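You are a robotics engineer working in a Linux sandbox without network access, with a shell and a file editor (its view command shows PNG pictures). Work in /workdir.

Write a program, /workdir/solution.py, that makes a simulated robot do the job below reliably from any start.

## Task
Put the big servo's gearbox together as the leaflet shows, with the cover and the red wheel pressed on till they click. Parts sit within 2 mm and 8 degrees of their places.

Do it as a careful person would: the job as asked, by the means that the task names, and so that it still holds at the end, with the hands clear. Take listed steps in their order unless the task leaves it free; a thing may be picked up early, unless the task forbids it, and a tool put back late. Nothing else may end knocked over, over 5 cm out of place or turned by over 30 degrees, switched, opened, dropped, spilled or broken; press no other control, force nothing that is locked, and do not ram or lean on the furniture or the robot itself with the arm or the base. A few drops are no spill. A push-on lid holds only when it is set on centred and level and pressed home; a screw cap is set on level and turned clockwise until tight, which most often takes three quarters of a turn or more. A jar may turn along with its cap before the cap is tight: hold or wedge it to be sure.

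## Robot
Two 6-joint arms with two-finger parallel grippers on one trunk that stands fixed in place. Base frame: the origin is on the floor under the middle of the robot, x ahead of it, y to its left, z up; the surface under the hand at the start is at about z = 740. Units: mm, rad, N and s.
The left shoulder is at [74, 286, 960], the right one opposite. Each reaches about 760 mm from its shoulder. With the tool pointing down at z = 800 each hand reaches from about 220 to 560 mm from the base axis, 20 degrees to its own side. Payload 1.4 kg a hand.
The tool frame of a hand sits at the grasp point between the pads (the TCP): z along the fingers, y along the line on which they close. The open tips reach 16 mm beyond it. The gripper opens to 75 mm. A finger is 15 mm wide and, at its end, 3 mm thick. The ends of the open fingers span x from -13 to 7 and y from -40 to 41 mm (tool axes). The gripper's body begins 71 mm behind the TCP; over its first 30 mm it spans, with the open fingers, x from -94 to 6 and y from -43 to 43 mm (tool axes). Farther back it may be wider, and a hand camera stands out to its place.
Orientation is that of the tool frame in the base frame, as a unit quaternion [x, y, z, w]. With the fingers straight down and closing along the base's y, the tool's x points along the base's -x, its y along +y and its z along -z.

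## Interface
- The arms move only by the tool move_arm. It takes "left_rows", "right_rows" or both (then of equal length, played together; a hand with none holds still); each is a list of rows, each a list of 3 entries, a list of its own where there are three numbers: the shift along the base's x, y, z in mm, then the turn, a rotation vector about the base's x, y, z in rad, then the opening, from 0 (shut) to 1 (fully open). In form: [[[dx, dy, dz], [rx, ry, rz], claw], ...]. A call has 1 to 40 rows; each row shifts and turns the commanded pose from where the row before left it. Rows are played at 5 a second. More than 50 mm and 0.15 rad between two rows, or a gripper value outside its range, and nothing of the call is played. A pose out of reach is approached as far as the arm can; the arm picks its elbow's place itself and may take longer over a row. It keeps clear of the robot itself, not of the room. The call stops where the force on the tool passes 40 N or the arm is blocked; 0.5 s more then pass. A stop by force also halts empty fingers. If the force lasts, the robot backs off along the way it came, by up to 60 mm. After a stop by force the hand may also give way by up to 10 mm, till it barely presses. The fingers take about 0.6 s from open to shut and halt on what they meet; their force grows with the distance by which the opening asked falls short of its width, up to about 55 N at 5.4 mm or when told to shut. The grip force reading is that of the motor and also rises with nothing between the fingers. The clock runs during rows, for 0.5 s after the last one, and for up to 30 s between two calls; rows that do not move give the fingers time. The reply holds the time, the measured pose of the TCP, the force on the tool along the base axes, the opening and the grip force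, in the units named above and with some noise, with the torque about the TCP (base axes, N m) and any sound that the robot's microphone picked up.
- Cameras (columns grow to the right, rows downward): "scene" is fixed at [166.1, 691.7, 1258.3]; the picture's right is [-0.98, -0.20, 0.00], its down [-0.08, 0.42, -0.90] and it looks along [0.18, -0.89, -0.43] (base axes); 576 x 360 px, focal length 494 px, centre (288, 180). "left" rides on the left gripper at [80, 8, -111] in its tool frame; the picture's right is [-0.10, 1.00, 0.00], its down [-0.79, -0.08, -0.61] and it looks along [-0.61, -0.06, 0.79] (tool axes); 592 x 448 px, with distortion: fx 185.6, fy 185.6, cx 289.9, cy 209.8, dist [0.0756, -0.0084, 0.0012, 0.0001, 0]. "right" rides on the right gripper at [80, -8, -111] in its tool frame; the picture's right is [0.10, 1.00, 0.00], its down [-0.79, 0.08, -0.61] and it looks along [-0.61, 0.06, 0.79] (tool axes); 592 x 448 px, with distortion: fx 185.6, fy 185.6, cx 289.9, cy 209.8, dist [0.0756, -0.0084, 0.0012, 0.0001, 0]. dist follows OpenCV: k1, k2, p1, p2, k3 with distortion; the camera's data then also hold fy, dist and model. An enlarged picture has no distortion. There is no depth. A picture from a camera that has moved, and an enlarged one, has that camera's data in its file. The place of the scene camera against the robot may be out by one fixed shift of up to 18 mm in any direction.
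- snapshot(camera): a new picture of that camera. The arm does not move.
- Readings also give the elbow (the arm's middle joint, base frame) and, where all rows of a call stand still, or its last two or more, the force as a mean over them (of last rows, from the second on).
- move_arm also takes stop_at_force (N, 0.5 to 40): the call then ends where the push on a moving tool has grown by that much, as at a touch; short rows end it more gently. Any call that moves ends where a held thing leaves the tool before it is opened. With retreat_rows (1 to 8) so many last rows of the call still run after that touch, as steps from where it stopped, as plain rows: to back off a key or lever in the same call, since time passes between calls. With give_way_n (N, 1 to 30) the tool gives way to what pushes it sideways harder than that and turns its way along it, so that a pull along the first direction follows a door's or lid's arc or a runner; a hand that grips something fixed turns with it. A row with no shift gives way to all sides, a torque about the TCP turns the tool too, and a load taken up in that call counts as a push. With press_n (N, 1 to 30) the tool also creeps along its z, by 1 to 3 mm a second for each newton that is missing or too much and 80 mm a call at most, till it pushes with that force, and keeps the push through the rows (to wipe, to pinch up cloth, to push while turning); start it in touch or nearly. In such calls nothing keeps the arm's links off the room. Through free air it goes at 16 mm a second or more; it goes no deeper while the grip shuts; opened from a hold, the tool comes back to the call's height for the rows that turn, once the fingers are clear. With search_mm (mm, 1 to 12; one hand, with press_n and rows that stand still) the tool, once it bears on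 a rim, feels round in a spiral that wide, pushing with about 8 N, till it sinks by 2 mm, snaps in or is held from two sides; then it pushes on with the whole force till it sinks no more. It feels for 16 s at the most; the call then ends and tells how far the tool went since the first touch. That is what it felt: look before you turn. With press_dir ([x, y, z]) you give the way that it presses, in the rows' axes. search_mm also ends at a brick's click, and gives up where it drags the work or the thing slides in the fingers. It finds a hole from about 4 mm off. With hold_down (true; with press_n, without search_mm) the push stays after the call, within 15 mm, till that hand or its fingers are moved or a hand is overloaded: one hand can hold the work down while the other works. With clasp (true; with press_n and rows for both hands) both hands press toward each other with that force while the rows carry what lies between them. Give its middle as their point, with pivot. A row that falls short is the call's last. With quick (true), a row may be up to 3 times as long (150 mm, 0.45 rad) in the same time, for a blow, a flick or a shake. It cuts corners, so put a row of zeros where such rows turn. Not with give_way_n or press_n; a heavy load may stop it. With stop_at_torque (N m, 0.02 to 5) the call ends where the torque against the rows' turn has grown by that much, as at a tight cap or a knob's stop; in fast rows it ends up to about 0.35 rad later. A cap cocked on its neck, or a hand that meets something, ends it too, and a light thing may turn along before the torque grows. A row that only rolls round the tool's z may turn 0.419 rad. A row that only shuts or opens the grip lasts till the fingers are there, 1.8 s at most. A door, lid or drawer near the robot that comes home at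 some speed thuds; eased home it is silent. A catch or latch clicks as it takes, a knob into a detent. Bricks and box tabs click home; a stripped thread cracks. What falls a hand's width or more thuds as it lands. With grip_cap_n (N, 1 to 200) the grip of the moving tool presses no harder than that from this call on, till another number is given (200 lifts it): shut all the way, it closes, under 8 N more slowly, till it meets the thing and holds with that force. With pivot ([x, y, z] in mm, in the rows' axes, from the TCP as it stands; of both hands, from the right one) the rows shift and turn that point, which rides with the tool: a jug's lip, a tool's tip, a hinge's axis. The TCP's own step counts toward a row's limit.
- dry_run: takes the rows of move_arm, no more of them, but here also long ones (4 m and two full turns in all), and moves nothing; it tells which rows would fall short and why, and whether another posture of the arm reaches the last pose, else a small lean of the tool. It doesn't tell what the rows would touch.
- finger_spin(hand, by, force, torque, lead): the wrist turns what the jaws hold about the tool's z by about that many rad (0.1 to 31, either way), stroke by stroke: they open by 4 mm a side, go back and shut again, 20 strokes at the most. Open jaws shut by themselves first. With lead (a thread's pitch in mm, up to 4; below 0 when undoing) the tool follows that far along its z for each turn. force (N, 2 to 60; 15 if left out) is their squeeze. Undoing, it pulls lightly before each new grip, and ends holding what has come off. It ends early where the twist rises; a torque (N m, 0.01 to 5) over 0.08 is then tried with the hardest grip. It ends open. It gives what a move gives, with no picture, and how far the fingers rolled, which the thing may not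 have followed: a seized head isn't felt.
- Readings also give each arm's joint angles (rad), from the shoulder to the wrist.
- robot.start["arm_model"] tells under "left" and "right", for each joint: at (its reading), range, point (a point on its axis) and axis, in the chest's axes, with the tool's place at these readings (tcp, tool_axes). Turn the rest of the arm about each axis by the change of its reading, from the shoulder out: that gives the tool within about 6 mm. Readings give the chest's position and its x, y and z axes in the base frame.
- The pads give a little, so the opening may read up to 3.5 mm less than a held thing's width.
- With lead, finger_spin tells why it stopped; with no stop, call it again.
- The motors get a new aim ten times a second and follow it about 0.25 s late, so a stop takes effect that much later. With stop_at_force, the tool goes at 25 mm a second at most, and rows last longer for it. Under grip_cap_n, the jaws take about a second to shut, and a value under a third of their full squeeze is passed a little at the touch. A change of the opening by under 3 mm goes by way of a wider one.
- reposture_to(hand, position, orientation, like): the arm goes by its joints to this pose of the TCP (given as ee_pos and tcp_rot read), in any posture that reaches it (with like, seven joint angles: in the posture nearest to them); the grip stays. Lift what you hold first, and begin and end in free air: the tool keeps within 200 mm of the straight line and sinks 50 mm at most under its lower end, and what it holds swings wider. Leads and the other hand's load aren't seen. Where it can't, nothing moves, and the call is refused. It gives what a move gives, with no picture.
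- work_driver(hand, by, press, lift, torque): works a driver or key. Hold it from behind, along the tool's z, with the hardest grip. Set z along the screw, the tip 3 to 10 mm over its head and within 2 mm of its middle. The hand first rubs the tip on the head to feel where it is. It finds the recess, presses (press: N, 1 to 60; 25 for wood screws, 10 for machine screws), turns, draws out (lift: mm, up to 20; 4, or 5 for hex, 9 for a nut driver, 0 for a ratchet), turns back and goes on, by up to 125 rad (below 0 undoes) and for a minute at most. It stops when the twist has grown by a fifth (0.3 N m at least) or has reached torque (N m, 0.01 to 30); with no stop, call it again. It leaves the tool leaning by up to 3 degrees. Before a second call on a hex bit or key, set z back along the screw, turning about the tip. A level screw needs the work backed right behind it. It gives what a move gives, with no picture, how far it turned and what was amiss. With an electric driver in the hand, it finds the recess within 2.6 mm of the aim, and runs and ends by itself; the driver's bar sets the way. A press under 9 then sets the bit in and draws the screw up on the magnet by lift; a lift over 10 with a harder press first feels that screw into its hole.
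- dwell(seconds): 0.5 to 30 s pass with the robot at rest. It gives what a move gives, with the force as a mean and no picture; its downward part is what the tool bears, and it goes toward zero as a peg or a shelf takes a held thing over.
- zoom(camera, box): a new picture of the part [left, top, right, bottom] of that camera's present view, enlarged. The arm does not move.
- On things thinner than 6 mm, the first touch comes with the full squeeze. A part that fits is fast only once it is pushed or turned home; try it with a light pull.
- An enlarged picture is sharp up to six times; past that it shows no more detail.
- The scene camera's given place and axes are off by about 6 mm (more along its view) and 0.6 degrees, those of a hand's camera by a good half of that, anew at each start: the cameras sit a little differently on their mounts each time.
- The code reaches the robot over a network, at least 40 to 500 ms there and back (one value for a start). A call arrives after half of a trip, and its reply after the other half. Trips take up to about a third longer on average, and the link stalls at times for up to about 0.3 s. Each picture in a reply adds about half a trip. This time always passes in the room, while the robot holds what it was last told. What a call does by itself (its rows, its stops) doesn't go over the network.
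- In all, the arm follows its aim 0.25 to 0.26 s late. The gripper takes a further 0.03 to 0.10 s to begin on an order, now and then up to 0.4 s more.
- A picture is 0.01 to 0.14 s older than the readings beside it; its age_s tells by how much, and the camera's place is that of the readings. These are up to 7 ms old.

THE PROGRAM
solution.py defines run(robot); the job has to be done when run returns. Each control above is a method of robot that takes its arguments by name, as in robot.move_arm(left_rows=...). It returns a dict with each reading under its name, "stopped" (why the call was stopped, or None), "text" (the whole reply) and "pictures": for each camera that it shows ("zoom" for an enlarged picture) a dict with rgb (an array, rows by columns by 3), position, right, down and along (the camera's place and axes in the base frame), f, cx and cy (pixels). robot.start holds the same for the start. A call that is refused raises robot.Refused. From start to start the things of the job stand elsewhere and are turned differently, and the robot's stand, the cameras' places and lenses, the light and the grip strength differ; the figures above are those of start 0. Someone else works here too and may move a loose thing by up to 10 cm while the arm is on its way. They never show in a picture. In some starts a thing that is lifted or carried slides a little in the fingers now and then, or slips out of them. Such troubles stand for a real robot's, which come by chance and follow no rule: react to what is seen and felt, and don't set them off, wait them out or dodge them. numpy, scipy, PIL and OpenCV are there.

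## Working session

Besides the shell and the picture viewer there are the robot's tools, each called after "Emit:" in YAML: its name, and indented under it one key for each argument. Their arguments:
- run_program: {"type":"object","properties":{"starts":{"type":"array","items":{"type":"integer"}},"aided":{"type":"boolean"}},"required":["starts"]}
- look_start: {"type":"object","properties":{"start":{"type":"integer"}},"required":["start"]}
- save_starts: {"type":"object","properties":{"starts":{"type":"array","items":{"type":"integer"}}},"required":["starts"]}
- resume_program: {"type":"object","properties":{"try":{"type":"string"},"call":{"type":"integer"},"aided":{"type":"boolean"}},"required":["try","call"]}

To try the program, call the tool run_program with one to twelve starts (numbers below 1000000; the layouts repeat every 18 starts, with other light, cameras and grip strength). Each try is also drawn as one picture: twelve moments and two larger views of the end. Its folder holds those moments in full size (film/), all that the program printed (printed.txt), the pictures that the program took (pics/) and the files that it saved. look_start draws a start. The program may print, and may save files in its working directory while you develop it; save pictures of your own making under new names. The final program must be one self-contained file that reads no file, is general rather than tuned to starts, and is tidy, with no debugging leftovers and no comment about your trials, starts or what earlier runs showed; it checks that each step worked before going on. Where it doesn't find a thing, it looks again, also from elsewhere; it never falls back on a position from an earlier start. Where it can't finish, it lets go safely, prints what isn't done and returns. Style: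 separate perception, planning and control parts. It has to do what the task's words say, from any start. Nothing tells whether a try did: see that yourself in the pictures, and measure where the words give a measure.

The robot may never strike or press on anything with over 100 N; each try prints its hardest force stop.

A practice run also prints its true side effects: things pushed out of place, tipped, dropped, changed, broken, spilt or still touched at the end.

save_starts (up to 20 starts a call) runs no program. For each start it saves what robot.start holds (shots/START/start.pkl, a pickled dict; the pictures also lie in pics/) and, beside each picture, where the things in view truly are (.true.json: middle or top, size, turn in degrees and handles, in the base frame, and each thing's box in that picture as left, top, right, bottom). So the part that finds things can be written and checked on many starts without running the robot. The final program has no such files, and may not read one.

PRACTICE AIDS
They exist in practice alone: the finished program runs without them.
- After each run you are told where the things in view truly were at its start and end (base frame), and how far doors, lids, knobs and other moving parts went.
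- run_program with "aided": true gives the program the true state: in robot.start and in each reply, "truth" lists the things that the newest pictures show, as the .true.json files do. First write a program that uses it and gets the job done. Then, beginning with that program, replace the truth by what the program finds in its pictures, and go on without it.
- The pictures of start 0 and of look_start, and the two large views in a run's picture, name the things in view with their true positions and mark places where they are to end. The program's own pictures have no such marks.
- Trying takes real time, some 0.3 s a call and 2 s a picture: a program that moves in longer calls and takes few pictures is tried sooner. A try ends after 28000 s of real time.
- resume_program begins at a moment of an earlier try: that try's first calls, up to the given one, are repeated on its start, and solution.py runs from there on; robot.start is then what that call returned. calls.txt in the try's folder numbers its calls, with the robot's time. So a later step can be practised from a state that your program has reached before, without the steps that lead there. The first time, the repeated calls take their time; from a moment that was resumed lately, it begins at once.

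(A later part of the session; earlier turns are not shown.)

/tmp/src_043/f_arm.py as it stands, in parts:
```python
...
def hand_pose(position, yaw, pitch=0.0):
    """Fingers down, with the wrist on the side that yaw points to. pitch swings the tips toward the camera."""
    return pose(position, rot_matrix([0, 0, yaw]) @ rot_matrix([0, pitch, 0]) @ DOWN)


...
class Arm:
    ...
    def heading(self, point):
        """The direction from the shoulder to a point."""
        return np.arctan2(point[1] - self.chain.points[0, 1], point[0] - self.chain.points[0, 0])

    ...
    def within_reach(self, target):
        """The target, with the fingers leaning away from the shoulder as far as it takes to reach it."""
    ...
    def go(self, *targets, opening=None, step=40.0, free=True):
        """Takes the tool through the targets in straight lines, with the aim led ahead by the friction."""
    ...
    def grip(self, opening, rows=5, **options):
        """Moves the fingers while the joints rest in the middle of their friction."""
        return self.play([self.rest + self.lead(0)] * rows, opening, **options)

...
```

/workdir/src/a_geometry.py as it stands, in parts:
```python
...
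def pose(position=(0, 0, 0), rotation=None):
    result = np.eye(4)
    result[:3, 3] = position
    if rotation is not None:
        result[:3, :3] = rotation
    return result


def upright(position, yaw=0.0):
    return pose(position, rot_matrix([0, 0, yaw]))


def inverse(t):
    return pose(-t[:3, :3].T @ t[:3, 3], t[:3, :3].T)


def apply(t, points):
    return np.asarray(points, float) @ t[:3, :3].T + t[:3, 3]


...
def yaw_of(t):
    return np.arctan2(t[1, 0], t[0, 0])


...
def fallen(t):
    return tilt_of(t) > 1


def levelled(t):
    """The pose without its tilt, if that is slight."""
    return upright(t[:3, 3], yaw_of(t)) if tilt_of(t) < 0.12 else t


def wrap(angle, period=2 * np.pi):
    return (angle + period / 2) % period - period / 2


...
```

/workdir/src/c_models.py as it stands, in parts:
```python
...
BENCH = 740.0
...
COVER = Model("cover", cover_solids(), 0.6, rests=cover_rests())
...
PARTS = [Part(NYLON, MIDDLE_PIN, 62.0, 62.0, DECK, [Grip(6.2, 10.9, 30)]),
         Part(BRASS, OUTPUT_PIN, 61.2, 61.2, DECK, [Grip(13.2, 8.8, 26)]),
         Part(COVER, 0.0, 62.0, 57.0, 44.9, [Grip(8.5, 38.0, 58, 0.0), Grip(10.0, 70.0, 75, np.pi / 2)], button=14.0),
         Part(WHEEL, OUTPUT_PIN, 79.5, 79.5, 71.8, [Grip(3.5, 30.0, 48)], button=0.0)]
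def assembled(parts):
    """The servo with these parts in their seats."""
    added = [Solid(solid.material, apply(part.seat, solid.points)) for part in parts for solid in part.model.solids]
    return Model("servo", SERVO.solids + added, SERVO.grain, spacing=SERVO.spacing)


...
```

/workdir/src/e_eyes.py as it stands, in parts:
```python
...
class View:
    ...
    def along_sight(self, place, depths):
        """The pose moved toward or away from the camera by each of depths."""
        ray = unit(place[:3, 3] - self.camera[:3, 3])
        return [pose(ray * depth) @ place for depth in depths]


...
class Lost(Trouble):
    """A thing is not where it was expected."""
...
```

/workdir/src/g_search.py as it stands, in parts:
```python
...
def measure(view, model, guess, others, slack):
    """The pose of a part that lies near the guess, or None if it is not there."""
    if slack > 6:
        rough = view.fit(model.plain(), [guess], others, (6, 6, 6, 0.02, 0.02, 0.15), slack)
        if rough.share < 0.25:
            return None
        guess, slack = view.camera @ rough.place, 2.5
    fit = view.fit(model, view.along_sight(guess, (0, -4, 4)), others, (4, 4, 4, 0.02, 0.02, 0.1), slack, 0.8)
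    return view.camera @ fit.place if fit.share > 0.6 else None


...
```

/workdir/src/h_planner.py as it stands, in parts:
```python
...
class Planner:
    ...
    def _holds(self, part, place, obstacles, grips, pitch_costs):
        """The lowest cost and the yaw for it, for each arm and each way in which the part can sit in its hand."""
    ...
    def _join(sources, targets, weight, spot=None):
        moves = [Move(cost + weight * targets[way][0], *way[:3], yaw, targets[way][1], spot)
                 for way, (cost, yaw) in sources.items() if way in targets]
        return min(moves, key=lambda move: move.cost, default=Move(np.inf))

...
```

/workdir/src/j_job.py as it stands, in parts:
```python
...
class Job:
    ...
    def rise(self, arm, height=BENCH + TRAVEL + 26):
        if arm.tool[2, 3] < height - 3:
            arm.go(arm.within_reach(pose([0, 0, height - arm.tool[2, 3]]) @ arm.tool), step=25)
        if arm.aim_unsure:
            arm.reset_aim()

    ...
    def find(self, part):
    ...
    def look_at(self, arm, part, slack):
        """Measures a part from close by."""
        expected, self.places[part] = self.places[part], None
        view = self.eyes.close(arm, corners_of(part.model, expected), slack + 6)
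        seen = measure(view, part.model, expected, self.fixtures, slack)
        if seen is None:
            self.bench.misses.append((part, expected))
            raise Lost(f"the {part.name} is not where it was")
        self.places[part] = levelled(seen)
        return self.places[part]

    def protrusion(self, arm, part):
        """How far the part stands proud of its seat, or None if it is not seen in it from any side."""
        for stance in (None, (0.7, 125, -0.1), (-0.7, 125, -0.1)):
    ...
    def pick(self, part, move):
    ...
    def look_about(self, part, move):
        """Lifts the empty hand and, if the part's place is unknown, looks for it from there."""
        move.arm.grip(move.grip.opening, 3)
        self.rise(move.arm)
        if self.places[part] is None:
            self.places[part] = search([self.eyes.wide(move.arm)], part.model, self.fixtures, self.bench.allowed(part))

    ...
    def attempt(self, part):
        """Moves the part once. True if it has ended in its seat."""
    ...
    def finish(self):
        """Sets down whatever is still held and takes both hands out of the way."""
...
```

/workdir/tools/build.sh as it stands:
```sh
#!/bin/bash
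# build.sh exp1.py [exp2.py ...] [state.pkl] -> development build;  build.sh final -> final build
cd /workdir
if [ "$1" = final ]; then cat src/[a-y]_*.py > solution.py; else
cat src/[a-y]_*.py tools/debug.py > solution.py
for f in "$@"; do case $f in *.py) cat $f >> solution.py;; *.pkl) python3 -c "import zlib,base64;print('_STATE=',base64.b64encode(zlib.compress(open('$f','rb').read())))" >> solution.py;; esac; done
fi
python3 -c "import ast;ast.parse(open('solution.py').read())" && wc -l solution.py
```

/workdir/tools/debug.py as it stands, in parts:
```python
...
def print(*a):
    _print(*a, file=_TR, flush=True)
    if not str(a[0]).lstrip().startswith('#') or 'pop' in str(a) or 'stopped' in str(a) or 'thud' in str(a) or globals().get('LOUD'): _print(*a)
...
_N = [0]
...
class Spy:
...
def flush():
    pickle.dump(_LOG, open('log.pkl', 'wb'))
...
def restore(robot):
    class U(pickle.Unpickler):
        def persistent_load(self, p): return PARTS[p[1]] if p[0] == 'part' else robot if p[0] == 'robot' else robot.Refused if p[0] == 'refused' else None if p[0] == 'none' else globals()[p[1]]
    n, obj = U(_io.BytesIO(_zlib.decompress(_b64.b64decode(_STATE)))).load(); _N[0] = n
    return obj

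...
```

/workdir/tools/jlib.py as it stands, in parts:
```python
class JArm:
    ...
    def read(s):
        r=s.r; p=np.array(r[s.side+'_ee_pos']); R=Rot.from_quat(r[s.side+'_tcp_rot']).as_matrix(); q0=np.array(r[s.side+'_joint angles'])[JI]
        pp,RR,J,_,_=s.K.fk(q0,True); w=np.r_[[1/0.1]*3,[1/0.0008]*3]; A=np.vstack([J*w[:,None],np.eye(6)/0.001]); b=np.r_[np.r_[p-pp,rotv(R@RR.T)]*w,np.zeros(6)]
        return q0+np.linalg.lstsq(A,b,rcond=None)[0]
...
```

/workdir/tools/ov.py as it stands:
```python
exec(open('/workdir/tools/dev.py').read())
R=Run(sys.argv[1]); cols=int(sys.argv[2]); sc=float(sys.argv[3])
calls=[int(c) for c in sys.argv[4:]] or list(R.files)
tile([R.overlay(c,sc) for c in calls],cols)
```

```bash
cd /workdir; ls runs | tail -3; cut -c1-190 runs/048_start121/trace.txt | head -120
```

```text
046_start117
047_start112
048_start121
#184 PLAN cover at [252. -58.] yaw 127 tilt 0: left grip 38.0 cost 11.4 pitch 0.18 yaw 308->270 RELAY [280.  10.] 90
#190  at [243.5 -74.7 739.2] in tool [-23.3 -17.9  67. ] 0.70 0.71
#193  at [242.1 -77.1 737.9] in tool [-8.7 -1.2 41.3] 0.81 0.81
#196  at [242.1 -77.  738.1] in tool [-7.6 -0.9 24.2] 0.81
#207  at [243.1 -77.2 738.9] in tool [ 1.   3.4 24.4] 0.77
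#218  at [243.6 -77.2 738.8] in tool [ 2.2  3.4 25.1] 0.77
#229  at [244.5 -78.2 739.2] in tool [23.7  9.1 22.3] 0.70
the fingers do not get round the cover
#248 PLAN cover at [244. -78.] yaw 134 tilt 0: right grip 38.0 cost 11.9 pitch 0.36 yaw 314->315 RELAY [282.   8.] 135
#253  at [240.7 -75.  736.5] in tool [-17.5   2.3  75.8] 0.81 0.81
#256  at [240.2 -75.1 737.2] in tool [-8.3  0.5 36.6] 0.75 0.73
#259  at [240.  -75.2 737.3] in tool [-4.7  0.5 25.6] 0.77
#266  at [240.5 -75.6 737.8] in tool [-7.2 -0.7 25. ] 0.79
#270 cover grip,go      F -2 held [  6.53   0.04 -24.4 ] [19.5 -0.3] w 37.3 0.60 0.76
#281 PLAN cover at [279.   9.] yaw 135 tilt 0: right grip 38.0 cost 2.0 pitch -0.24 yaw 135->90 
#286  at [280.1  13.7 739.3] in tool [10.8 -3.7 75.6] 0.83 0.83
#290  at [278.3  14.4 739.7] in tool [ 1.   0.5 36.6] 0.82 0.82
#293  at [277.7  14.5 739.8] in tool [ 0.6  0.6 26.6] 0.80
#303  at [279.   13.9 740.3] in tool [ 1.7 -0.5 24.6] 0.79
#307 cover grip,go      F -2 held [ -2.06  -0.13 -23.77] [-14.3   0.7] w 37.1 0.43 0.71
#310 cover go           rel [-3.82 -3.98 94.62] tilt [ 3.6 -1.3] yaw 0.6 F -0 held [ -2.67   0.11 -26.42] [-12.8   0.1] w 37.0 0.24 0.74 0.96
#313 cover go           rel [-2.51 -2.6  78.64] tilt [ 1.5 -2.5] yaw -0.4 F 1 held [ -2.57   0.1  -26.36] [-12.8   0. ] w 37.0 0.64 0.65 0.99
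#316 cover go           rel [ 3.19 -3.8  69.01] tilt [ 1.2 -2.4] yaw 0.1 F 0 held [ -2.23   0.11 -26.66] [-13.2   0.1] w 37.0 0.48 0.67 0.96
#322 cover creep,creep,creep,creep,creep rel [ 3.3  -3.41 69.3 ] tilt [ 1.2 -2.3] yaw 0.2 F 0 held [ -2.23   0.11 -26.67] [-13.2   0. ] w 37.0 0.71 0.98
#326 cover creep,creep,creep rel [ 1.71 -4.69 69.43] tilt [ 0.7 -2.6] yaw 0.1 F 0 held [ -2.23   0.12 -26.67] [-13.2   0.1] w 37.0 0.71 0.96
#328 cover creep        rel [ 2.69 -4.25 69.55] tilt [ 0.9 -2.5] yaw 0.1 F -1 held [ -2.23   0.12 -26.67] [-13.2   0.1] w 37.0 0.71 0.99
#330 cover ease         rel [ 0.34 -0.51 58.89] tilt [ 0. -1.] yaw 0.1 F 3 held [ -2.3    0.13 -26.72] [-13.2   0.1] w 37.0 0.61 0.67 0.99
#332 cover ease         rel [ 0.41 -0.58 58.81] tilt [-0.1 -0.8] yaw 0.1 F 6 held [ -2.31   0.13 -26.73] [-13.2   0.1] w 37.0 0.59 0.66 0.99
#335 cover go           rel [ 0.14 -0.31 75.17] tilt [-0.2 -0.5] yaw -0.6 F -2 held [ -2.38  -0.12 -26.76] [-13.1   0. ] w 37.0 0.60 0.66 0.96
#338 cover go           rel [ 3.37 -3.47 67.91] tilt [ 1.1 -2.2] yaw 0.9 F -1 held [ -2.23   0.12 -26.68] [-13.3   0.1] w 37.0 0.71 0.98
#341 cover creep,creep  rel [ 1.23 -4.82 68.07] tilt [ 0.4 -2.6] yaw 0.8 F -1 held [ -2.22   0.11 -26.68] [-13.3   0. ] w 37.0 0.71 0.99
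#346 cover creep,creep,creep,creep rel [ 2.52 -4.19 68.36] tilt [ 0.8 -2.4] yaw 0.8 F -0 held [ -2.24   0.12 -26.68] [-13.3   0. ] w 37.0 0.72 0.97
#348 cover ease         rel [ 0.69 -1.37 58.97] tilt [ 0.1 -1.3] yaw 0.8 F 3 held [ -2.23   0.13 -26.68] [-13.3   0.1] w 37.0 0.62 0.61 0.97
#350 cover ease         rel [ 0.66 -1.49 58.89] tilt [ 0.2 -1.2] yaw 0.8 F 5 held [ -2.3    0.13 -26.72] [-13.2   0.1] w 37.0 0.61 0.62 0.98
#353 cover go           rel [ 0.14 -0.81 76.86] tilt [ 0.1 -1. ] yaw 0.7 F -1 held [ -2.38   0.11 -26.73] [-13.1   0. ] w 37.0 0.66 0.67 0.95
#356 cover go           rel [ 3.8  -3.02 68.81] tilt [ 1.3 -2.1] yaw 0.2 F -0 held [ -2.24   0.12 -26.68] [-13.3   0.1] w 37.0 0.68 0.68 0.95
#359 cover creep,creep  rel [ 2.48 -4.03 69.02] tilt [ 0.9 -2.4] yaw 0.1 F -0 held [ -2.25   0.12 -26.68] [-13.3   0. ] w 37.0 0.70 0.70 0.97
#363 cover creep,creep,creep rel [ 4.46 -3.25 69.23] tilt [ 1.5 -2. ] yaw 0.2 F -0 held [ -2.24   0.12 -26.68] [-13.3   0.1] w 37.0 0.66 0.66 0.95
#366 cover creep,creep  rel [ 3.12 -4.22 69.45] tilt [ 1.1 -2.3] yaw 0.1 F -1 held [ -2.25   0.12 -26.69] [-13.3   0. ] w 37.0 0.68 0.68 0.95
#368 cover ease         rel [ 1.1  -1.04 58.91] tilt [ 0.3 -1. ] yaw 0.0 F 3 held [ -2.24   0.14 -26.71] [-13.3   0.1] w 37.0 0.64 0.68 0.98
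#370 cover ease         rel [ 1.11 -1.15 58.9 ] tilt [ 0.3 -1. ] yaw 0.0 F 5 held [ -2.24   0.13 -26.71] [-13.3   0.1] w 37.0 0.63 0.67 0.99
#373 cover go           rel [ 0.9  -0.96 75.6 ] tilt [ 0.2 -0.8] yaw -0.1 F -2 held [ -2.41   0.13 -26.74] [-13.1   0.1] w 37.0 0.67 0.67 0.96
#376 cover go           rel [ 1.9  -3.01 68.09] tilt [ 1.2 -2.2] yaw 0.4 F -0 held [ -2.24   0.12 -26.7 ] [-13.3   0.1] w 37.0 0.70 1.00
#380 cover creep,creep,creep rel [ 0.56 -4.11 68.31] tilt [ 0.7 -2.4] yaw 0.4 F 0 held [ -2.24   0.11 -26.7 ] [-13.3   0. ] w 37.0 0.70 0.99
#383 cover creep,creep  rel [ 1.23 -4.03 68.3 ] tilt [ 0.9 -2.4] yaw 0.4 F -1 held [ -2.24   0.13 -26.69] [-13.3   0. ] w 37.0 0.70 0.98
#385 cover ease         rel [-0.73 -1.13 58.89] tilt [ 0.3 -1.3] yaw 0.4 F 4 held [ -2.24   0.15 -26.71] [-13.3   0.1] w 37.0 0.64 0.68 0.97
#387 cover ease         rel [-0.76 -1.28 58.82] tilt [ 0.4 -1.2] yaw 0.3 F 6 held [ -2.33   0.15 -26.75] [-13.2   0.1] w 37.0 0.67 0.67 0.98
#390 cover go           rel [ 0.01 -2.52 76.9 ] tilt [ 0.3 -1.3] yaw 0.3 F -1 held [ -2.41   0.12 -26.75] [-13.2   0.1] w 37.0 0.70 0.68 0.95
#393 cover go           rel [ 1.14 -2.33 67.57] tilt [ 1.1 -1.9] yaw 0.0 F -1 held [ -2.24   0.12 -26.69] [-13.3   0.1] w 37.0 0.68 0.69 0.98
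#401 cover creep,creep,creep,creep,creep,creep,creep rel [ 3.01 -2.32 68.13] tilt [ 1.5 -1.9] yaw 0.1 F -1 held [ -2.24   0.13 -26.69] [-13.3   0.1] w 37.0 0.69 0.69 0.99
#404 cover creep,creep  rel [ 1.55 -3.43 68.31] tilt [ 1.  -2.2] yaw 0.0 F -1 held [ -2.24   0.12 -26.69] [-13.3   0. ] w 37.0 0.69 0.70 0.98
#406 cover creep        rel [ 2.75 -2.94 68.34] tilt [ 1.3 -2. ] yaw 0.1 F 1 held [ -2.24   0.12 -26.69] [-13.3   0.1] w 37.0 0.69 0.69 0.99
#408 cover ease         rel [ 0.71  0.13 58.77] tilt [ 0.7 -0.6] yaw -0.0 F 4 held [ -2.41   0.23 -26.78] [-13.2   0. ] w 37.0 0.53 0.65 0.99
#410 cover ease         rel [ 0.81 -0.11 58.73] tilt [ 0.7 -0.7] yaw -0.0 F 7 held [ -2.39   0.16 -26.77] [-13.2   0.1] w 37.0 0.53 0.63 0.98
#413 cover go           rel [ 0.3   0.91 74.62] tilt [ 0.3 -0.2] yaw -0.1 F -2 held [ -2.33   0.15 -26.72] [-13.2   0.1] w 37.0 0.67 0.63 0.97
#416 cover go           rel [ 3.07 -4.09 67.77] tilt [ 1.3 -2.1] yaw 0.7 F -1 held [ -2.23   0.11 -26.67] [-13.3   0. ] w 37.0 0.72 0.99
#420 cover creep,creep,creep rel [ 1.83 -5.72 68.26] tilt [ 0.9 -2.5] yaw 0.7 F -0 held [ -2.22   0.12 -26.68] [-13.3   0. ] w 37.0 0.70 0.71 0.98
#422 cover ease         rel [ 0.54 -2.58 60.68] tilt [ 0.4 -1.4] yaw 0.6 F 5 held [ -2.22   0.14 -26.7 ] [-13.3   0.1] w 37.0 0.64 0.66 0.99
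#424 cover ease         rel [ 0.68 -2.7  60.5 ] tilt [ 0.3 -1.2] yaw 0.6 F 7 held [ -2.22   0.16 -26.69] [-13.3   0.1] w 37.0 0.66 0.68 0.99
#427 cover go           rel [ 1.35 -3.87 76.61] tilt [ 0.4 -1.3] yaw 0.6 F -1 held [ -2.44   0.11 -26.77] [-13.2   0.1] w 37.0 0.69 0.69 0.95
the cover does not go into its seat
#440 PLAN cover at [276.  14.] yaw 135 tilt 0: right grip 38.0 cost 7.2 pitch -0.24 yaw 135->90 
#445  at [278.   14.7 739.5] in tool [14.2 -2.3 74.7] 0.83 0.83
#448  at [277.2  14.5 739.5] in tool [ 2.8  0.2 40.7] 0.82 0.82
#451  at [276.2  15.1 739.7] in tool [-0.4 -0.  27.4] 0.78
#457  at [277.4  14.7 740.6] in tool [ 0.9 -0.8 24.4] 0.80
#461 cover grip,go      F -1 held [ -1.2   -0.11 -23.69] [-14.2   0.6] w 37.2 0.39 0.71
#464 cover go           rel [-0.95 -2.95 98.93] tilt [ 2.4 -2. ] yaw 0.2 F 0 held [ -1.4   -0.09 -23.78] [-14.1   0.6] w 37.2 0.73 0.93
#467 cover go           rel [-1.13 -1.13 79.86] tilt [ 1.4 -2.7] yaw -0.4 F 1 held [ -1.35  -0.09 -23.77] [-14.1   0.6] w 37.2 0.67 0.69 0.94
#470 cover go           rel [ 0.63 -3.66 69.21] tilt [ 1.3 -2.5] yaw -0.2 F 0 held [ -1.18  -0.08 -23.71] [-14.2   0.6] w 37.2 0.71 0.99
#474 cover creep,creep,creep rel [ 3.   -3.82 69.38] tilt [ 2.  -2.4] yaw -0.1 F -0 held [ -1.19  -0.07 -23.71] [-14.2   0.6] w 37.2 0.67 0.66 0.96
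#476 cover creep        rel [ 1.74 -3.79 69.43] tilt [ 1.6 -2.5] yaw -0.2 F 0 held [ -1.19  -0.08 -23.71] [-14.2   0.6] w 37.2 0.69 0.68 0.98
#478 cover ease         rel [-0.14 -0.64 59.29] tilt [ 0.9 -1.1] yaw -0.2 F 5 held [ -1.2   -0.09 -23.71] [-14.2   0.6] w 37.2 0.62 0.66 0.99
#480 cover ease         rel [-0.17 -0.73 59.12] tilt [ 0.9 -1. ] yaw -0.3 F 8 held [ -1.3   -0.1  -23.75] [-14.1   0.6] w 37.2 0.56 0.67 0.99
#483 cover go           rel [ 0.7  -2.03 76.07] tilt [ 0.8 -1. ] yaw -0.8 F -1 held [ -1.36  -0.32 -23.78] [-14.1   0.6] w 37.2 0.61 0.69 0.96
#486 cover go           rel [ 2.03 -3.8  69.31] tilt [ 1.3 -2.1] yaw 0.4 F -1 held [ -1.2   -0.08 -23.72] [-14.2   0.6] w 37.2 0.71 0.97
#488 cover ease         rel [ 0.03 -0.38 59.17] tilt [ 0.5 -0.8] yaw 0.4 F 3 held [ -1.2   -0.08 -23.72] [-14.3   0.6] w 37.2 0.64 0.67 0.99
#490 cover ease         rel [ 0.13 -0.47 59.11] tilt [ 0.5 -0.8] yaw 0.4 F 6 held [ -1.2   -0.07 -23.72] [-14.3   0.6] w 37.2 0.63 0.67 0.98
#493 cover go           rel [ 0.17 -0.7  75.55] tilt [ 0.5 -0.6] yaw -0.4 F -2 held [ -1.36  -0.33 -23.79] [-14.1   0.6] w 37.2 0.59 0.65 0.96
#496 cover go           rel [ 2.93 -4.54 68.26] tilt [ 1.2 -2.1] yaw 0.5 F -1 held [ -1.2   -0.08 -23.72] [-14.3   0.6] w 37.2 0.71 0.98
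#498 cover ease         rel [ 1.27 -1.68 59.31] tilt [ 0.7 -1. ] yaw 0.5 F 3 held [ -1.11  -0.07 -23.62] [-14.2   0.6] w 37.2 0.61 0.63 0.98
#500 cover ease         rel [ 1.37 -1.73 59.25] tilt [ 0.6 -0.8] yaw 0.6 F 6 held [ -1.11  -0.08 -23.62] [-14.2   0.6] w 37.2 0.61 0.62 0.98
#503 cover go           rel [ 1.06 -1.49 74.81] tilt [ 0.4 -0.5] yaw -0.1 F -2 held [ -1.38  -0.31 -23.8 ] [-14.1   0.6] w 37.2 0.61 0.68 0.95
#506 cover go           rel [ 2.11 -2.96 68.46] tilt [ 1.2 -2.2] yaw 0.4 F -0 held [ -1.2   -0.29 -23.73] [-14.3   0.6] w 37.2 0.62 0.70 0.99
#513 cover creep,creep,creep,creep,creep,creep rel [ 0.99 -4.08 68.84] tilt [ 0.8 -2.7] yaw 0.8 F -1 held [ -1.19  -0.08 -23.73] [-14.3   0.6] w 37.2 0.71 0.98
#515 cover ease         rel [-0.78 -1.08 59.07] tilt [ 0.1 -1.2] yaw 0.8 F 4 held [ -1.24  -0.06 -23.74] [-14.3   0.6] w 37.2 0.65 0.67 0.99
#517 cover ease         rel [-0.66 -1.18 58.97] tilt [ 0.  -1.2] yaw 0.8 F 6 held [ -1.25  -0.06 -23.74] [-14.3   0.6] w 37.2 0.67 0.68 0.99
#520 cover go           rel [-0.66 -0.83 75.42] tilt [-0.3 -0.7] yaw 0.7 F -1 held [ -1.28  -0.06 -23.74] [-14.2   0.6] w 37.2 0.64 0.64 0.99
#524 cover go           rel [ 3.27 -2.76 67.47] tilt [ 1.3 -2. ] yaw -0.2 F -1 held [ -1.2   -0.29 -23.73] [-14.3   0.6] w 37.2 0.60 0.69 0.98
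#529 cover creep,creep,creep,creep rel [ 1.59 -2.65 68.91] tilt [ 0.7 -2. ] yaw 0.2 F -1 held [ -1.2   -0.08 -23.73] [-14.3   0.6] w 37.2 0.69 0.68 0.97
#532 cover creep,creep  rel [ 2.49 -2.91 68.95] tilt [ 0.9 -2.1] yaw 0.2 F -1 held [ -1.23  -0.06 -23.74] [-14.3   0.6] w 37.2 0.70 0.97
#534 cover ease         rel [ 0.64  0.13 58.99] tilt [ 0.2 -0.8] yaw 0.2 F 4 held [ -1.2   -0.07 -23.73] [-14.3   0.6] w 37.2 0.65 0.66 0.98
#536 cover ease         rel [ 0.71  0.03 58.92] tilt [ 0.1 -0.8] yaw 0.2 F 6 held [ -1.2   -0.07 -23.73] [-14.3   0.6] w 37.2 0.66 0.67 0.98
#539 cover go           rel [ 0.28  0.47 75.08] tilt [-0.  -0.2] yaw -0.6 F -1 held [ -1.39  -0.34 -23.82] [-14.1   0.6] w 37.2 0.59 0.65 0.96
#542 cover go           rel [ 3.43 -4.85 67.82] tilt [ 1.1 -2.2] yaw 0.5 F -1 held [ -1.21  -0.31 -23.73] [-14.3   0.6] w 37.2 0.63 0.69 0.97
#547 cover creep,creep,creep,creep rel [ 1.28 -5.04 67.33] tilt [ 0.3 -2.5] yaw 0.9 F 0 held [ -1.2   -0.08 -23.72] [-14.3   0.6] w 37.2 0.71 0.97
#549 cover ease         rel [ 1.56 -2.6  59.51] tilt [ 0.8 -1.8] yaw 0.4 F 5 held [ -0.23   0.07 -25.29] [-13.4   0.9] w 37.2 0.45 0.63 0.97
#551 cover ease         rel [ 1.72 -2.72 59.43] tilt [ 0.8 -1.8] yaw 0.4 F 5 held [ -0.23   0.08 -25.29] [-13.4   0.9] w 37.2 0.61 0.62 0.97
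#554 cover go           rel [ 0.28 -2.75 75.14] tilt [-0.2 -1. ] yaw 1.0 F -2 held [ -1.58   0.01 -23.58] [-14.1   0.4] w 37.2 0.41 0.67 0.97
the cover does not go into its seat
#574 PLAN cover at [275.  13.] yaw 135 tilt 0: right grip 38.0 cost 12.1 pitch -0.24 yaw 135->90 
#579  at [275.9  13.6 739.4] in tool [11.5 -3.4 74.9] 0.83 0.83
#582  at [275.3  13.5 739.4] in tool [ 4.9  0.  38.1] 0.82 0.83
#585  at [275.   13.3 739.9] in tool [ 2.1 -0.3 26.2] 0.81
#588  at [274.3  14.  740.3] in tool [ 0.6  0.9 25.2] 0.82
#592 cover grip,go      F -2 held [ -0.87   0.08 -24.24] [-13.3   0. ] w 37.2 0.41 0.71
#595 cover go           rel [ 1.69 -0.7  88.78] tilt [ 4.9 -1.7] yaw 0.4 F -0 held [ -2.15   0.1  -30.72] [-10.8   0. ] w 36.9 0.11 0.75 0.96
#598 cover go           rel [ 0.25 -0.81 79.69] tilt [ 1.5 -2.6] yaw -0.4 F 0 held [ -2.07   0.11 -30.67] [-10.8   0. ] w 36.9 0.68 0.69 0.96
#601 cover go           rel [ 1.66 -2.08 67.24] tilt [ 0.7 -2.1] yaw -0.1 F 0 held [ -1.61   0.15 -31.14] [-11.3  -0. ] w 36.9 0.49 0.71 0.99
#606 cover creep,creep,creep,creep rel [ 1.93 -3.28 67.36] tilt [ 0.6 -2.3] yaw 0.0 F 0 held [ -1.61   0.15 -31.14] [-11.3  -0.1] w 36.9 0.70 0.70 0.98
#608 cover ease         rel [ 0.15 -0.55 58.76] tilt [ 0.  -1.2] yaw -0.1 F 5 held [ -1.69   0.25 -31.21] [-11.3  -0.1] w 36.9 0.68 0.67 0.98
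#610 cover ease         rel [ 0.2  -0.78 58.7 ] tilt [-0.  -1.3] yaw -0.1 F 6 held [ -1.69   0.16 -31.21] [-11.3  -0. ] w 36.9 0.64 0.67 0.98
#613 cover go           rel [ 0.24  1.69 74.28] tilt [-0.3 -0.9] yaw -0.0 F -2 held [ -1.65   0.17 -31.17] [-11.3  -0. ] w 36.9 0.66 0.68 0.99
#617 cover go           rel [ 4.9  -1.2  68.86] tilt [ 1.2 -2. ] yaw 0.8 F -1 held [ -1.64   0.16 -31.17] [-11.3  -0. ] w 36.9 0.71 0.96
#625 cover creep,creep,creep,creep,creep,creep,creep rel [ 1.12 -5.27 69.4 ] tilt [-0. -3.] yaw 0.6 F -1 held [ -1.63   0.16 -31.18] [-11.3  -0. ] w 36.9 0.71 0.97
#627 cover creep        rel [ 2.53 -4.46 69.44] tilt [ 0.3 -2.8] yaw 0.7 F 0 held [ -1.64   0.15 -31.18] [-11.3  -0.1] w 36.9 0.70 0.96
#629 cover ease         rel [ 0.24 -1.2  58.59] tilt [-0.5 -1.5] yaw 0.6 F 6 held [ -1.73   0.18 -31.24] [-11.3  -0. ] w 36.9 0.64 0.68 0.99
#631 cover ease         rel [ 0.23 -1.27 58.66] tilt [-0.4 -1.4] yaw 0.6 F 7 held [ -1.75   0.16 -31.26] [-11.3  -0. ] w 36.9 0.65 0.67 0.99
#634 cover go           rel [-0.72  0.56 74.49] tilt [-0.8 -1. ] yaw 0.6 F -1 held [ -1.66   0.2  -31.19] [-11.3  -0. ] w 36.9 0.65 0.65 0.99
#637 cover go           rel [ 5.79 -2.69 68.76] tilt [ 1.3 -2.1] yaw 0.4 F -1 held [ -1.65   0.16 -31.17] [-11.3  -0. ] w 36.9 0.69 0.69 0.96
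```

View /workdir/runs/048_start121/film.png

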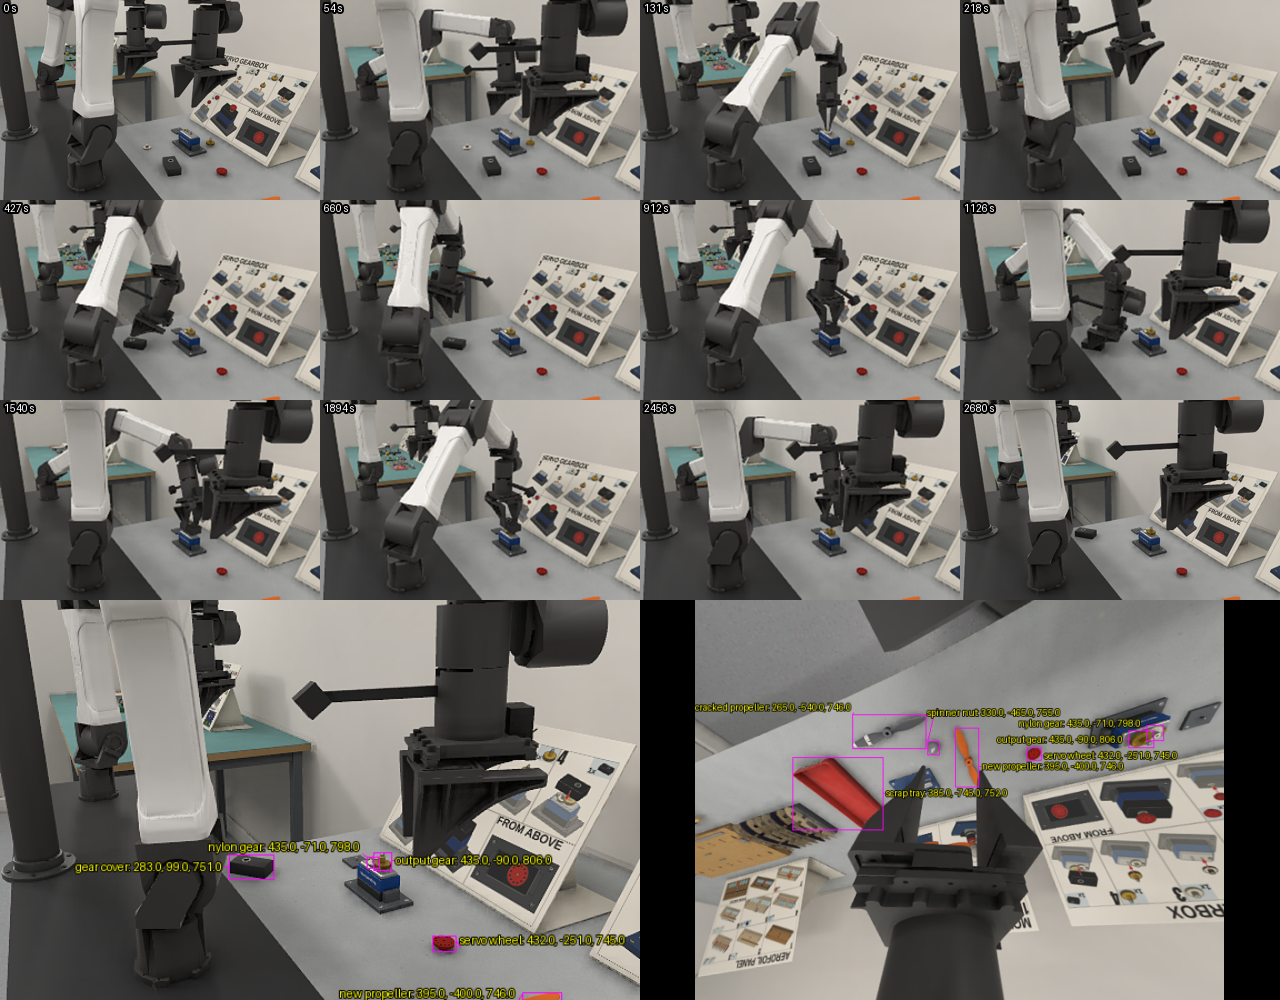

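```bash
cd /workdir; python3 tools/ov.py 048_start121 3 1.0 183 184 190 193 286 328; head -30 runs/048_start121/calls.txt | cut -c1-150; sed -n 150,185p runs/048_start121/calls.txt | cut -c1-150; tail -5 runs/048_start121/printed.txt
```

```text
1 2.2 s move_arm
2 3.3 s dwell
3 5.3 s move_arm
4 6.3 s dwell
5 6.4 s zoom
6 6.5 s zoom
7 7.7 s zoom
8 9.8 s zoom
9 13.7 s move_arm
10 14.7 s dwell
11 17.3 s move_arm
12 18.4 s dwell
13 18.4 s zoom
14 19.1 s zoom
15 22.5 s move_arm
16 23.6 s dwell
17 24.7 s dwell
18 24.7 s zoom
19 26.7 s move_arm
20 27.7 s dwell
21 32.4 s move_arm
22 33.4 s dwell
23 33.5 s zoom
24 36.2 s move_arm
25 37.3 s dwell
26 40.5 s move_arm
27 41.5 s dwell
28 41.6 s zoom
29 43.6 s move_arm
30 44.7 s dwell
150 230.7 s move_arm
151 231.7 s dwell
152 231.8 s zoom
153 233.8 s move_arm
154 236.2 s move_arm
155 237.3 s dwell
156 237.4 s zoom
157 242.5 s move_arm
158 243.6 s dwell
159 244.5 s move_arm
160 245.5 s move_arm
161 246.5 s move_arm
162 247.5 s move_arm
163 248.4 s move_arm
164 249.4 s move_arm
165 251.0 s move_arm
166 253.2 s move_arm
167 254.3 s dwell
168 256.9 s move_arm
169 258.0 s dwell
170 258.7 s reposture_to
171 266.5 s move_arm
172 267.8 s dwell
173 267.8 s zoom
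174 269.4 s move_arm
175 271.4 s move_arm
176 272.5 s dwell
177 272.5 s snapshot
178 276.2 s move_arm
179 277.3 s dwell
180 278.4 s dwell
181 281.6 s move_arm
182 282.7 s dwell
183 282.8 s zoom
184 282.9 s zoom
185 293.9 s move_arm
the cover does not go into its seat
the cover is not seen in the hand
the cover does not go into its seat
the cover does not go into its seat
the cover does not go into its seat
```

View /workdir/view/a.png

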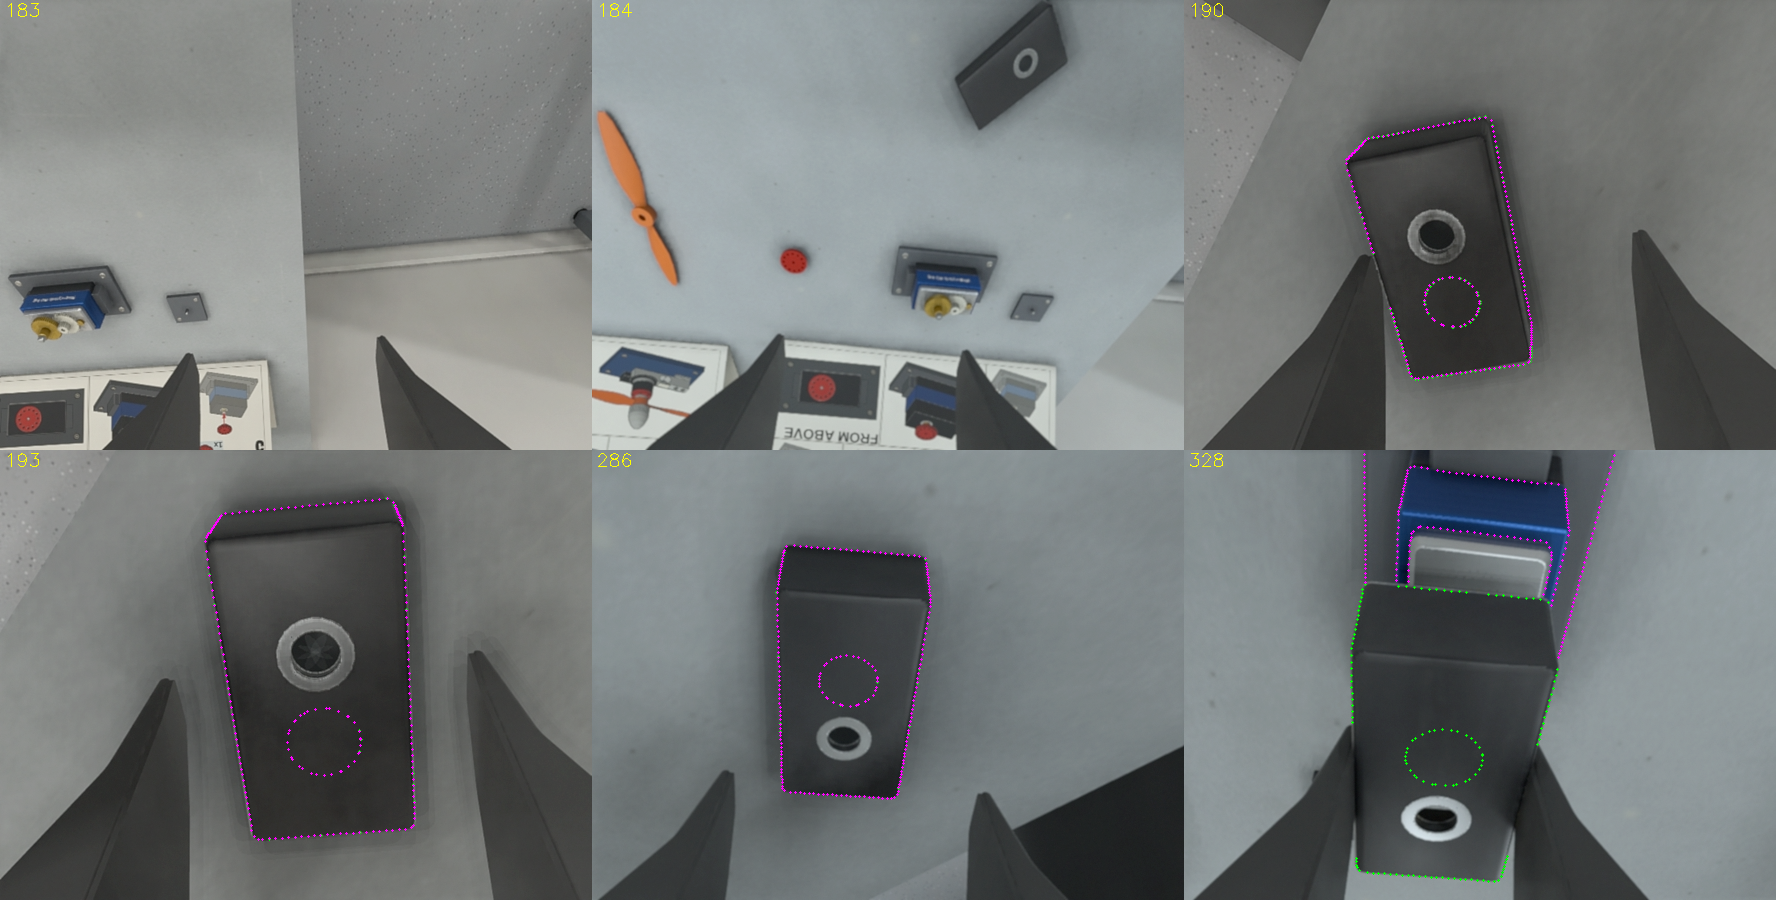

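```bash
cd /workdir; python3 - <<'E'
def sub(f,a,b):
    s=open(f).read(); assert s.count(a)==1,(f,a,s.count(a)); open(f,'w').write(s.replace(a,b))
sub('src/g_search.py','''    """The pose of a part that lies near the guess, or None if it is not there."""''','''    """The pose of a part that lies near the guess, either way round, or None if it is not there."""''')
sub('src/g_search.py','''    fit = view.fit(model, view.along_sight(guess, (0, -4, 4)), others, (4, 4, 4, 0.02, 0.02, 0.1), slack, 0.8)
''','''    spread = (4, 4, 4, 0.02, 0.02, 0.1)
    fit = view.fit(model, view.along_sight(guess, (0, -4, 4)), others, spread, slack, 0.8)
    if model is COVER and fit.share < 0.9:
        turned = view.fit(model, [view.camera @ fit.place @ upright(0, np.pi)], others, spread, 2.5)
        fit = turned if turned.share > fit.share + 0.05 else fit
''')
sub('src/j_job.py','''        self.places[part] = levelled(seen)
        return self.places[part]
''','''        self.places[part] = levelled(seen)
        if not part.round and abs(wrap(yaw_of(seen) - yaw_of(expected))) > np.pi / 2:
            raise Lost(f"the {part.name} lies the other way round")
        return self.places[part]
''')
E
cat exp/drop1.py; cat exp/p.py; ls runs/04[1-4]*/ -d; grep -h "PLAN cover" runs/04[2-4]*/trace.txt | grep -v RELAY | head -0; for d in runs/04[2-4]*; do echo $d $(grep -m1 "PLAN cover" $d/trace.txt); done
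```

```text
def run(robot):
    robot = Spy(robot); job = restore(robot); rng = np.random.default_rng(SEED)
    names = {'nylon gear': 'nylon gear', 'output gear': 'output gear', 'cover': 'gear cover', 'red wheel': 'servo wheel'}
    inner = robot.robot.move_arm; cut = [None]
    class R2:
        def __getattr__(s, n): return getattr(robot_, n)
        def move_arm(s, **kw):
            if cut[0] is not None:
                for k in kw:
                    if k.endswith('_rows'):
                        for row in kw[k][int(cut[0] * len(kw[k])):]: row[2] = 1.0
                cut[0] = None
            return inner(**kw)
    robot_ = robot.robot; robot.robot = R2()
    try:
        for part in ORDER:
            part = PARTS[part]
            for n in range(5):
                try:
                    place = job.find(part)
                    others = [(o.model, job.places[o]) for o in PARTS if o is not part and job.places[o] is not None]
                    holds = job.planner._holds(part, place, job.fixtures + others, part.grips[:1], dict.fromkeys(job.planner.PITCHES, 0))
                    move = Planner._join(holds, holds, 0)
                    if move.arm is None: print('no hold'); break
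                    job.pick(part, move); arm = move.arm
                    d = unit(np.r_[np.array([330, -20]) - arm.tool[:2, 3] + rng.normal(0, 30, 2), 0]) * 130
                    cut[0] = rng.uniform(0.15, 0.35)
                    arm.go(arm.within_reach(pose(d) @ arm.tool)); arm.grip(75, 3); job.watch = None
                    job.rise(arm); job.survey(job.STATIONS[0]); job.note_parts()
                    t = robot.truth[names[part.name]]; print('DROP', part.name, place[:2, 3].round(), {k: t[k] for k in t if k not in ('name', 'box')})
                    if abs(t.get('tilt', 0)) > 10: print('TUMBLED at call', _N[0]); checkpoint(job); break
                except job.troubles as e:
                    print('trouble', e); job.places[part] = None
                    for a in job.arms: a.grip(75, 3); job.rise(a)
    finally: flush()
SEED=3; ORDER=[3,1,0,2]
runs/041_start41/
runs/041_start50/
runs/041_start54/
runs/041_start60/
runs/042_start100/
runs/042_start101/
runs/042_start102/
runs/042_start103/
runs/042_start104/
runs/042_start105/
runs/042_start106/
runs/042_start107/
runs/042_start108/
runs/042_start109/
runs/042_start110/
runs/042_start111/
runs/043_start104/
runs/043_start109/
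runs/043_start36/
runs/043_start41/
runs/043_start50/
runs/043_start54/
runs/044_start112/
runs/044_start113/
runs/044_start114/
runs/044_start115/
runs/044_start116/
runs/044_start117/
runs/044_start118/
runs/044_start119/
runs/044_start120/
runs/044_start121/
runs/044_start122/
runs/044_start123/
runs/042_start100 #159 PLAN cover at [527. -1.] yaw 62 tilt 0: right grip 38.0 cost 10.9 pitch -0.36 yaw 62->90 RELAY [308. 0.] 90
runs/042_start101 #153 PLAN cover at [ 405. -277.] yaw -91 tilt 0: right grip 38.0 cost 1.2 pitch 0.0 yaw -91->90
runs/042_start102 #128 PLAN cover at [533. 12.] yaw 107 tilt 0: left grip 38.0 cost 6.2 pitch -0.36 yaw 287->269
runs/042_start103 #162 PLAN cover at [ 321. -168.] yaw -104 tilt 0: right grip 38.0 cost 9.6 pitch -0.24 yaw 76->135 RELAY [280. -38.] -45
runs/042_start104 #139 PLAN cover at [ 264. -140.] yaw 107 tilt 0: left grip 38.0 cost 1.3 pitch -0.12 yaw 287->272
runs/042_start105 #139 PLAN cover at [ 348. -214.] yaw -78 tilt 0: right grip 38.0 cost 1.1 pitch 0.0 yaw -78->90
runs/042_start106 #138 PLAN cover at [274. -34.] yaw -67 tilt 0: left grip 38.0 cost 5.5 pitch 0.0 yaw -67->92
runs/042_start107 #158 PLAN cover at [431. 157.] yaw -160 tilt 0: left grip 38.0 cost 9.0 pitch -0.36 yaw 20->270
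runs/042_start108 #142 PLAN cover at [244. -32.] yaw -152 tilt 0: left grip 38.0 cost 8.7 pitch 0.18 yaw 28->315 RELAY [300. 74.] 135
runs/042_start109 #273 PLAN cover at [338. -79.] yaw -94 tilt 0: right grip 38.0 cost 8.5 pitch 0.0 yaw 86->315 RELAY [280. 24.] 135
runs/042_start110 #134 PLAN cover at [282. -58.] yaw 175 tilt 0: left grip 38.0 cost 2.0 pitch 0.0 yaw 355->268
runs/042_start111 #132 PLAN cover at [282. -14.] yaw -177 tilt 0: left grip 38.0 cost 1.7 pitch 0.0 yaw 3->271
runs/043_start104 #133 PLAN cover at [ 264. -140.] yaw 106 tilt 0: left grip 38.0 cost 1.4 pitch -0.12 yaw 286->272
runs/043_start109 #140 PLAN cover at [337. -79.] yaw -94 tilt 0: right grip 38.0 cost 8.5 pitch 0.0 yaw 86->315 RELAY [280. 24.] 135
runs/043_start36 #145 PLAN cover at [248. -32.] yaw -153 tilt 0: left grip 38.0 cost 8.9 pitch 0.18 yaw 27->270 RELAY [280. 74.] 90
runs/043_start41 #183 PLAN cover at [236. -36.] yaw 97 tilt 0: right grip 70.0 cost 15.7 pitch 0.36 yaw 367->360 RELAY [ 350. -144.] 90
runs/043_start50 #136 PLAN cover at [ 265. -139.] yaw 106 tilt 0: left grip 38.0 cost 1.2 pitch -0.12 yaw 286->272
runs/043_start54 #145 PLAN cover at [247. -33.] yaw -153 tilt 0: left grip 38.0 cost 9.0 pitch 0.18 yaw 27->270 RELAY [280. 76.] 90
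runs/044_start112 #128 PLAN cover at [ 392. -194.] yaw -65 tilt 0: right grip 38.0 cost 0.9 pitch 0.0 yaw -65->88
runs/044_start113 #185 PLAN cover at [234. -35.] yaw 98 tilt 0: left grip 70.0 cost 15.5 pitch 0.18 yaw 368->315 RELAY [290. 60.] 45
runs/044_start114 #262 PLAN cover at [390. 82.] yaw -144 tilt 0: left grip 38.0 cost 1.8 pitch -0.12 yaw 36->272
runs/044_start115 #136 PLAN cover at [379. 46.] yaw 110 tilt 0: right grip 38.0 cost 9.5 pitch 0.0 yaw 110->91
runs/044_start116 #155 PLAN cover at [ 360. -156.] yaw -141 tilt 0: right grip 38.0 cost 8.1 pitch 0.0 yaw 39->45 RELAY [280. 38.] -135
runs/044_start117 #136 PLAN cover at [281. -58.] yaw -166 tilt 0: left grip 38.0 cost 8.3 pitch 0.18 yaw 14->315 RELAY [280. 44.] 135
runs/044_start118 #143 PLAN cover at [527. -2.] yaw 62 tilt 0: right grip 38.0 cost 10.8 pitch -0.36 yaw 62->90 RELAY [308. 0.] 90
runs/044_start119 #134 PLAN cover at [ 405. -278.] yaw -91 tilt 0: right grip 38.0 cost 1.2 pitch 0.0 yaw -91->90
runs/044_start120 #137 PLAN cover at [532. 12.] yaw 107 tilt 0: left grip 38.0 cost 6.0 pitch -0.36 yaw 287->269
runs/044_start121 #141 PLAN cover at [ 321. -168.] yaw -104 tilt 0: right grip 38.0 cost 9.6 pitch -0.24 yaw 76->135 RELAY [280. -38.] -45
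runs/044_start122 #136 PLAN cover at [ 264. -140.] yaw 106 tilt 0: left grip 38.0 cost 1.3 pitch -0.12 yaw 286->272
runs/044_start123 #170 PLAN cover at [ 349. -214.] yaw -78 tilt 0: right grip 38.0 cost 1.1 pitch 0.0 yaw -78->90
```

```bash
cd /workdir; cat > exp/tip1.py <<'E'
def run(robot):
    robot = Spy(robot); job = restore(robot); part = PARTS[2]
    def truth():
        t = robot.truth['gear cover']; return {k: t[k] for k in t if k in ('centre', 'tilt', 'yaw')}
    try:
        for n, (spot, turn) in enumerate(TIPS):
            for _ in range(3):
                try:
                    place = job.find(part)
                    others = [(o.model, job.places[o]) for o in PARTS[3:] if job.places[o] is not None]
                    holds = job.planner._holds(part, place, job.fixtures + others, part.grips[1:], {0.36: 0, 0.18: 3})
                    move = Planner._join(holds, holds, 0)
                    if move.arm is None: print('no hold'); return
                    job.pick(part, move); break
                except job.troubles as e:
                    print('trouble', e); job.watch = None; job.look_about(part, move)
            else: return
            arm = move.arm; to_tool = inverse(job.watch.in_hand)
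            tool = hand_pose([*spot, 800], arm.heading(spot) + turn, move.pitch - 1.1)
            c = apply(tool @ job.watch.in_hand, COVER.solids[0].points); tool = pose([0, 0, BENCH + 3 - c[:, 2].min()]) @ tool
            arm.go(arm.within_reach(pose([0, 0, 70]) @ tool), tool, step=20); arm.grip(75, 5); job.watch = None
            arm.go(tool @ pose([0, 0, -50]), step=12); job.rise(arm); job.places[part] = None
            job.find(part); print('TIPPED', truth(), 'seen fallen', fallen(job.places[part]), _N[0])
            for k in range(4):
                if not fallen(job.find(part)): break
                job.attempt(part); print('  after', truth(), _N[0])
        for part in PARTS[len(job.fitted):]:
            if not any(job.attempt(part) for _ in range(4)): break
            job.fitted.append(part); job.assembly = assembled(job.fitted)
        job.finish()
    finally: flush()
TIPS = [((330, -200), 0.0), ((340, -150), 0.5), ((380, -230), -0.4)]
E
tools/build.sh exp/tip1.py runs/044_start119/state_134.pkl
```

```text
2001 solution.py
```

Emit:
resume_program:
  try: "044_start119"
  call: 134
  aided: true

```text
start 119: the program ran to its end; ended at 497 s after 135 calls; force stops 0; side effects: none; picture: runs/049_start119/film.png
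truly, at the start (base frame, mm): nylon gear middle [301.0, 34.0, 746.0], turned 161.0 degrees; output gear middle [365.0, -131.0, 753.0], turned 135.0 degrees; gear cover middle [399.0, -275.0, 751.0], turned 89.0 degrees; servo wheel middle [324.0, -272.0, 745.0], turned 118.0 degrees; new propeller middle [395.0, -400.0, 746.0], turned 0.0 degrees; spinner nut middle [330.0, -465.0, 755.0], turned -90.0 degrees; cracked propeller middle [265.0, -540.0, 746.0], turned -90.0 degrees; leaflet middle [673.0, -121.0, 873.0], turned -92.0 degrees
truly, at the end (base frame, mm): nylon gear middle [435.0, -71.0, 798.0], turned 137.0 degrees; output gear middle [435.0, -90.0, 806.0], turned 131.0 degrees; gear cover middle [326.0, -197.0, 759.0], turned 112.0 degrees; servo wheel middle [324.0, -272.0, 745.0], turned 118.0 degrees; new propeller middle [395.0, -400.0, 746.0], turned 0.0 degrees; spinner nut middle [330.0, -465.0, 755.0], turned -90.0 degrees; leaflet middle [673.0, -121.0, 873.0], turned -92.0 degrees
   #171 stopped short: e arm can: row 4 (row 4: the arm would meet the robot's body; short by 4.0 mm and 0.0 rad)
TIPPED {'centre': [325.0, -198.0, 759.0], 'yaw': 111.0, 'tilt': 90} seen fallen True 183
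  after {'centre': [325.0, -198.0, 759.0], 'yaw': 111.0, 'tilt': 90} 201
  after {'centre': [326.0, -197.0, 759.0], 'yaw': 112.0, 'tilt': 90} 226
  after {'centre': [326.0, -197.0, 759.0], 'yaw': 112.0, 'tilt': 90} 242
  after {'centre': [326.0, -197.0, 759.0], 'yaw': 112.0, 'tilt': 90} 263
no hold
```

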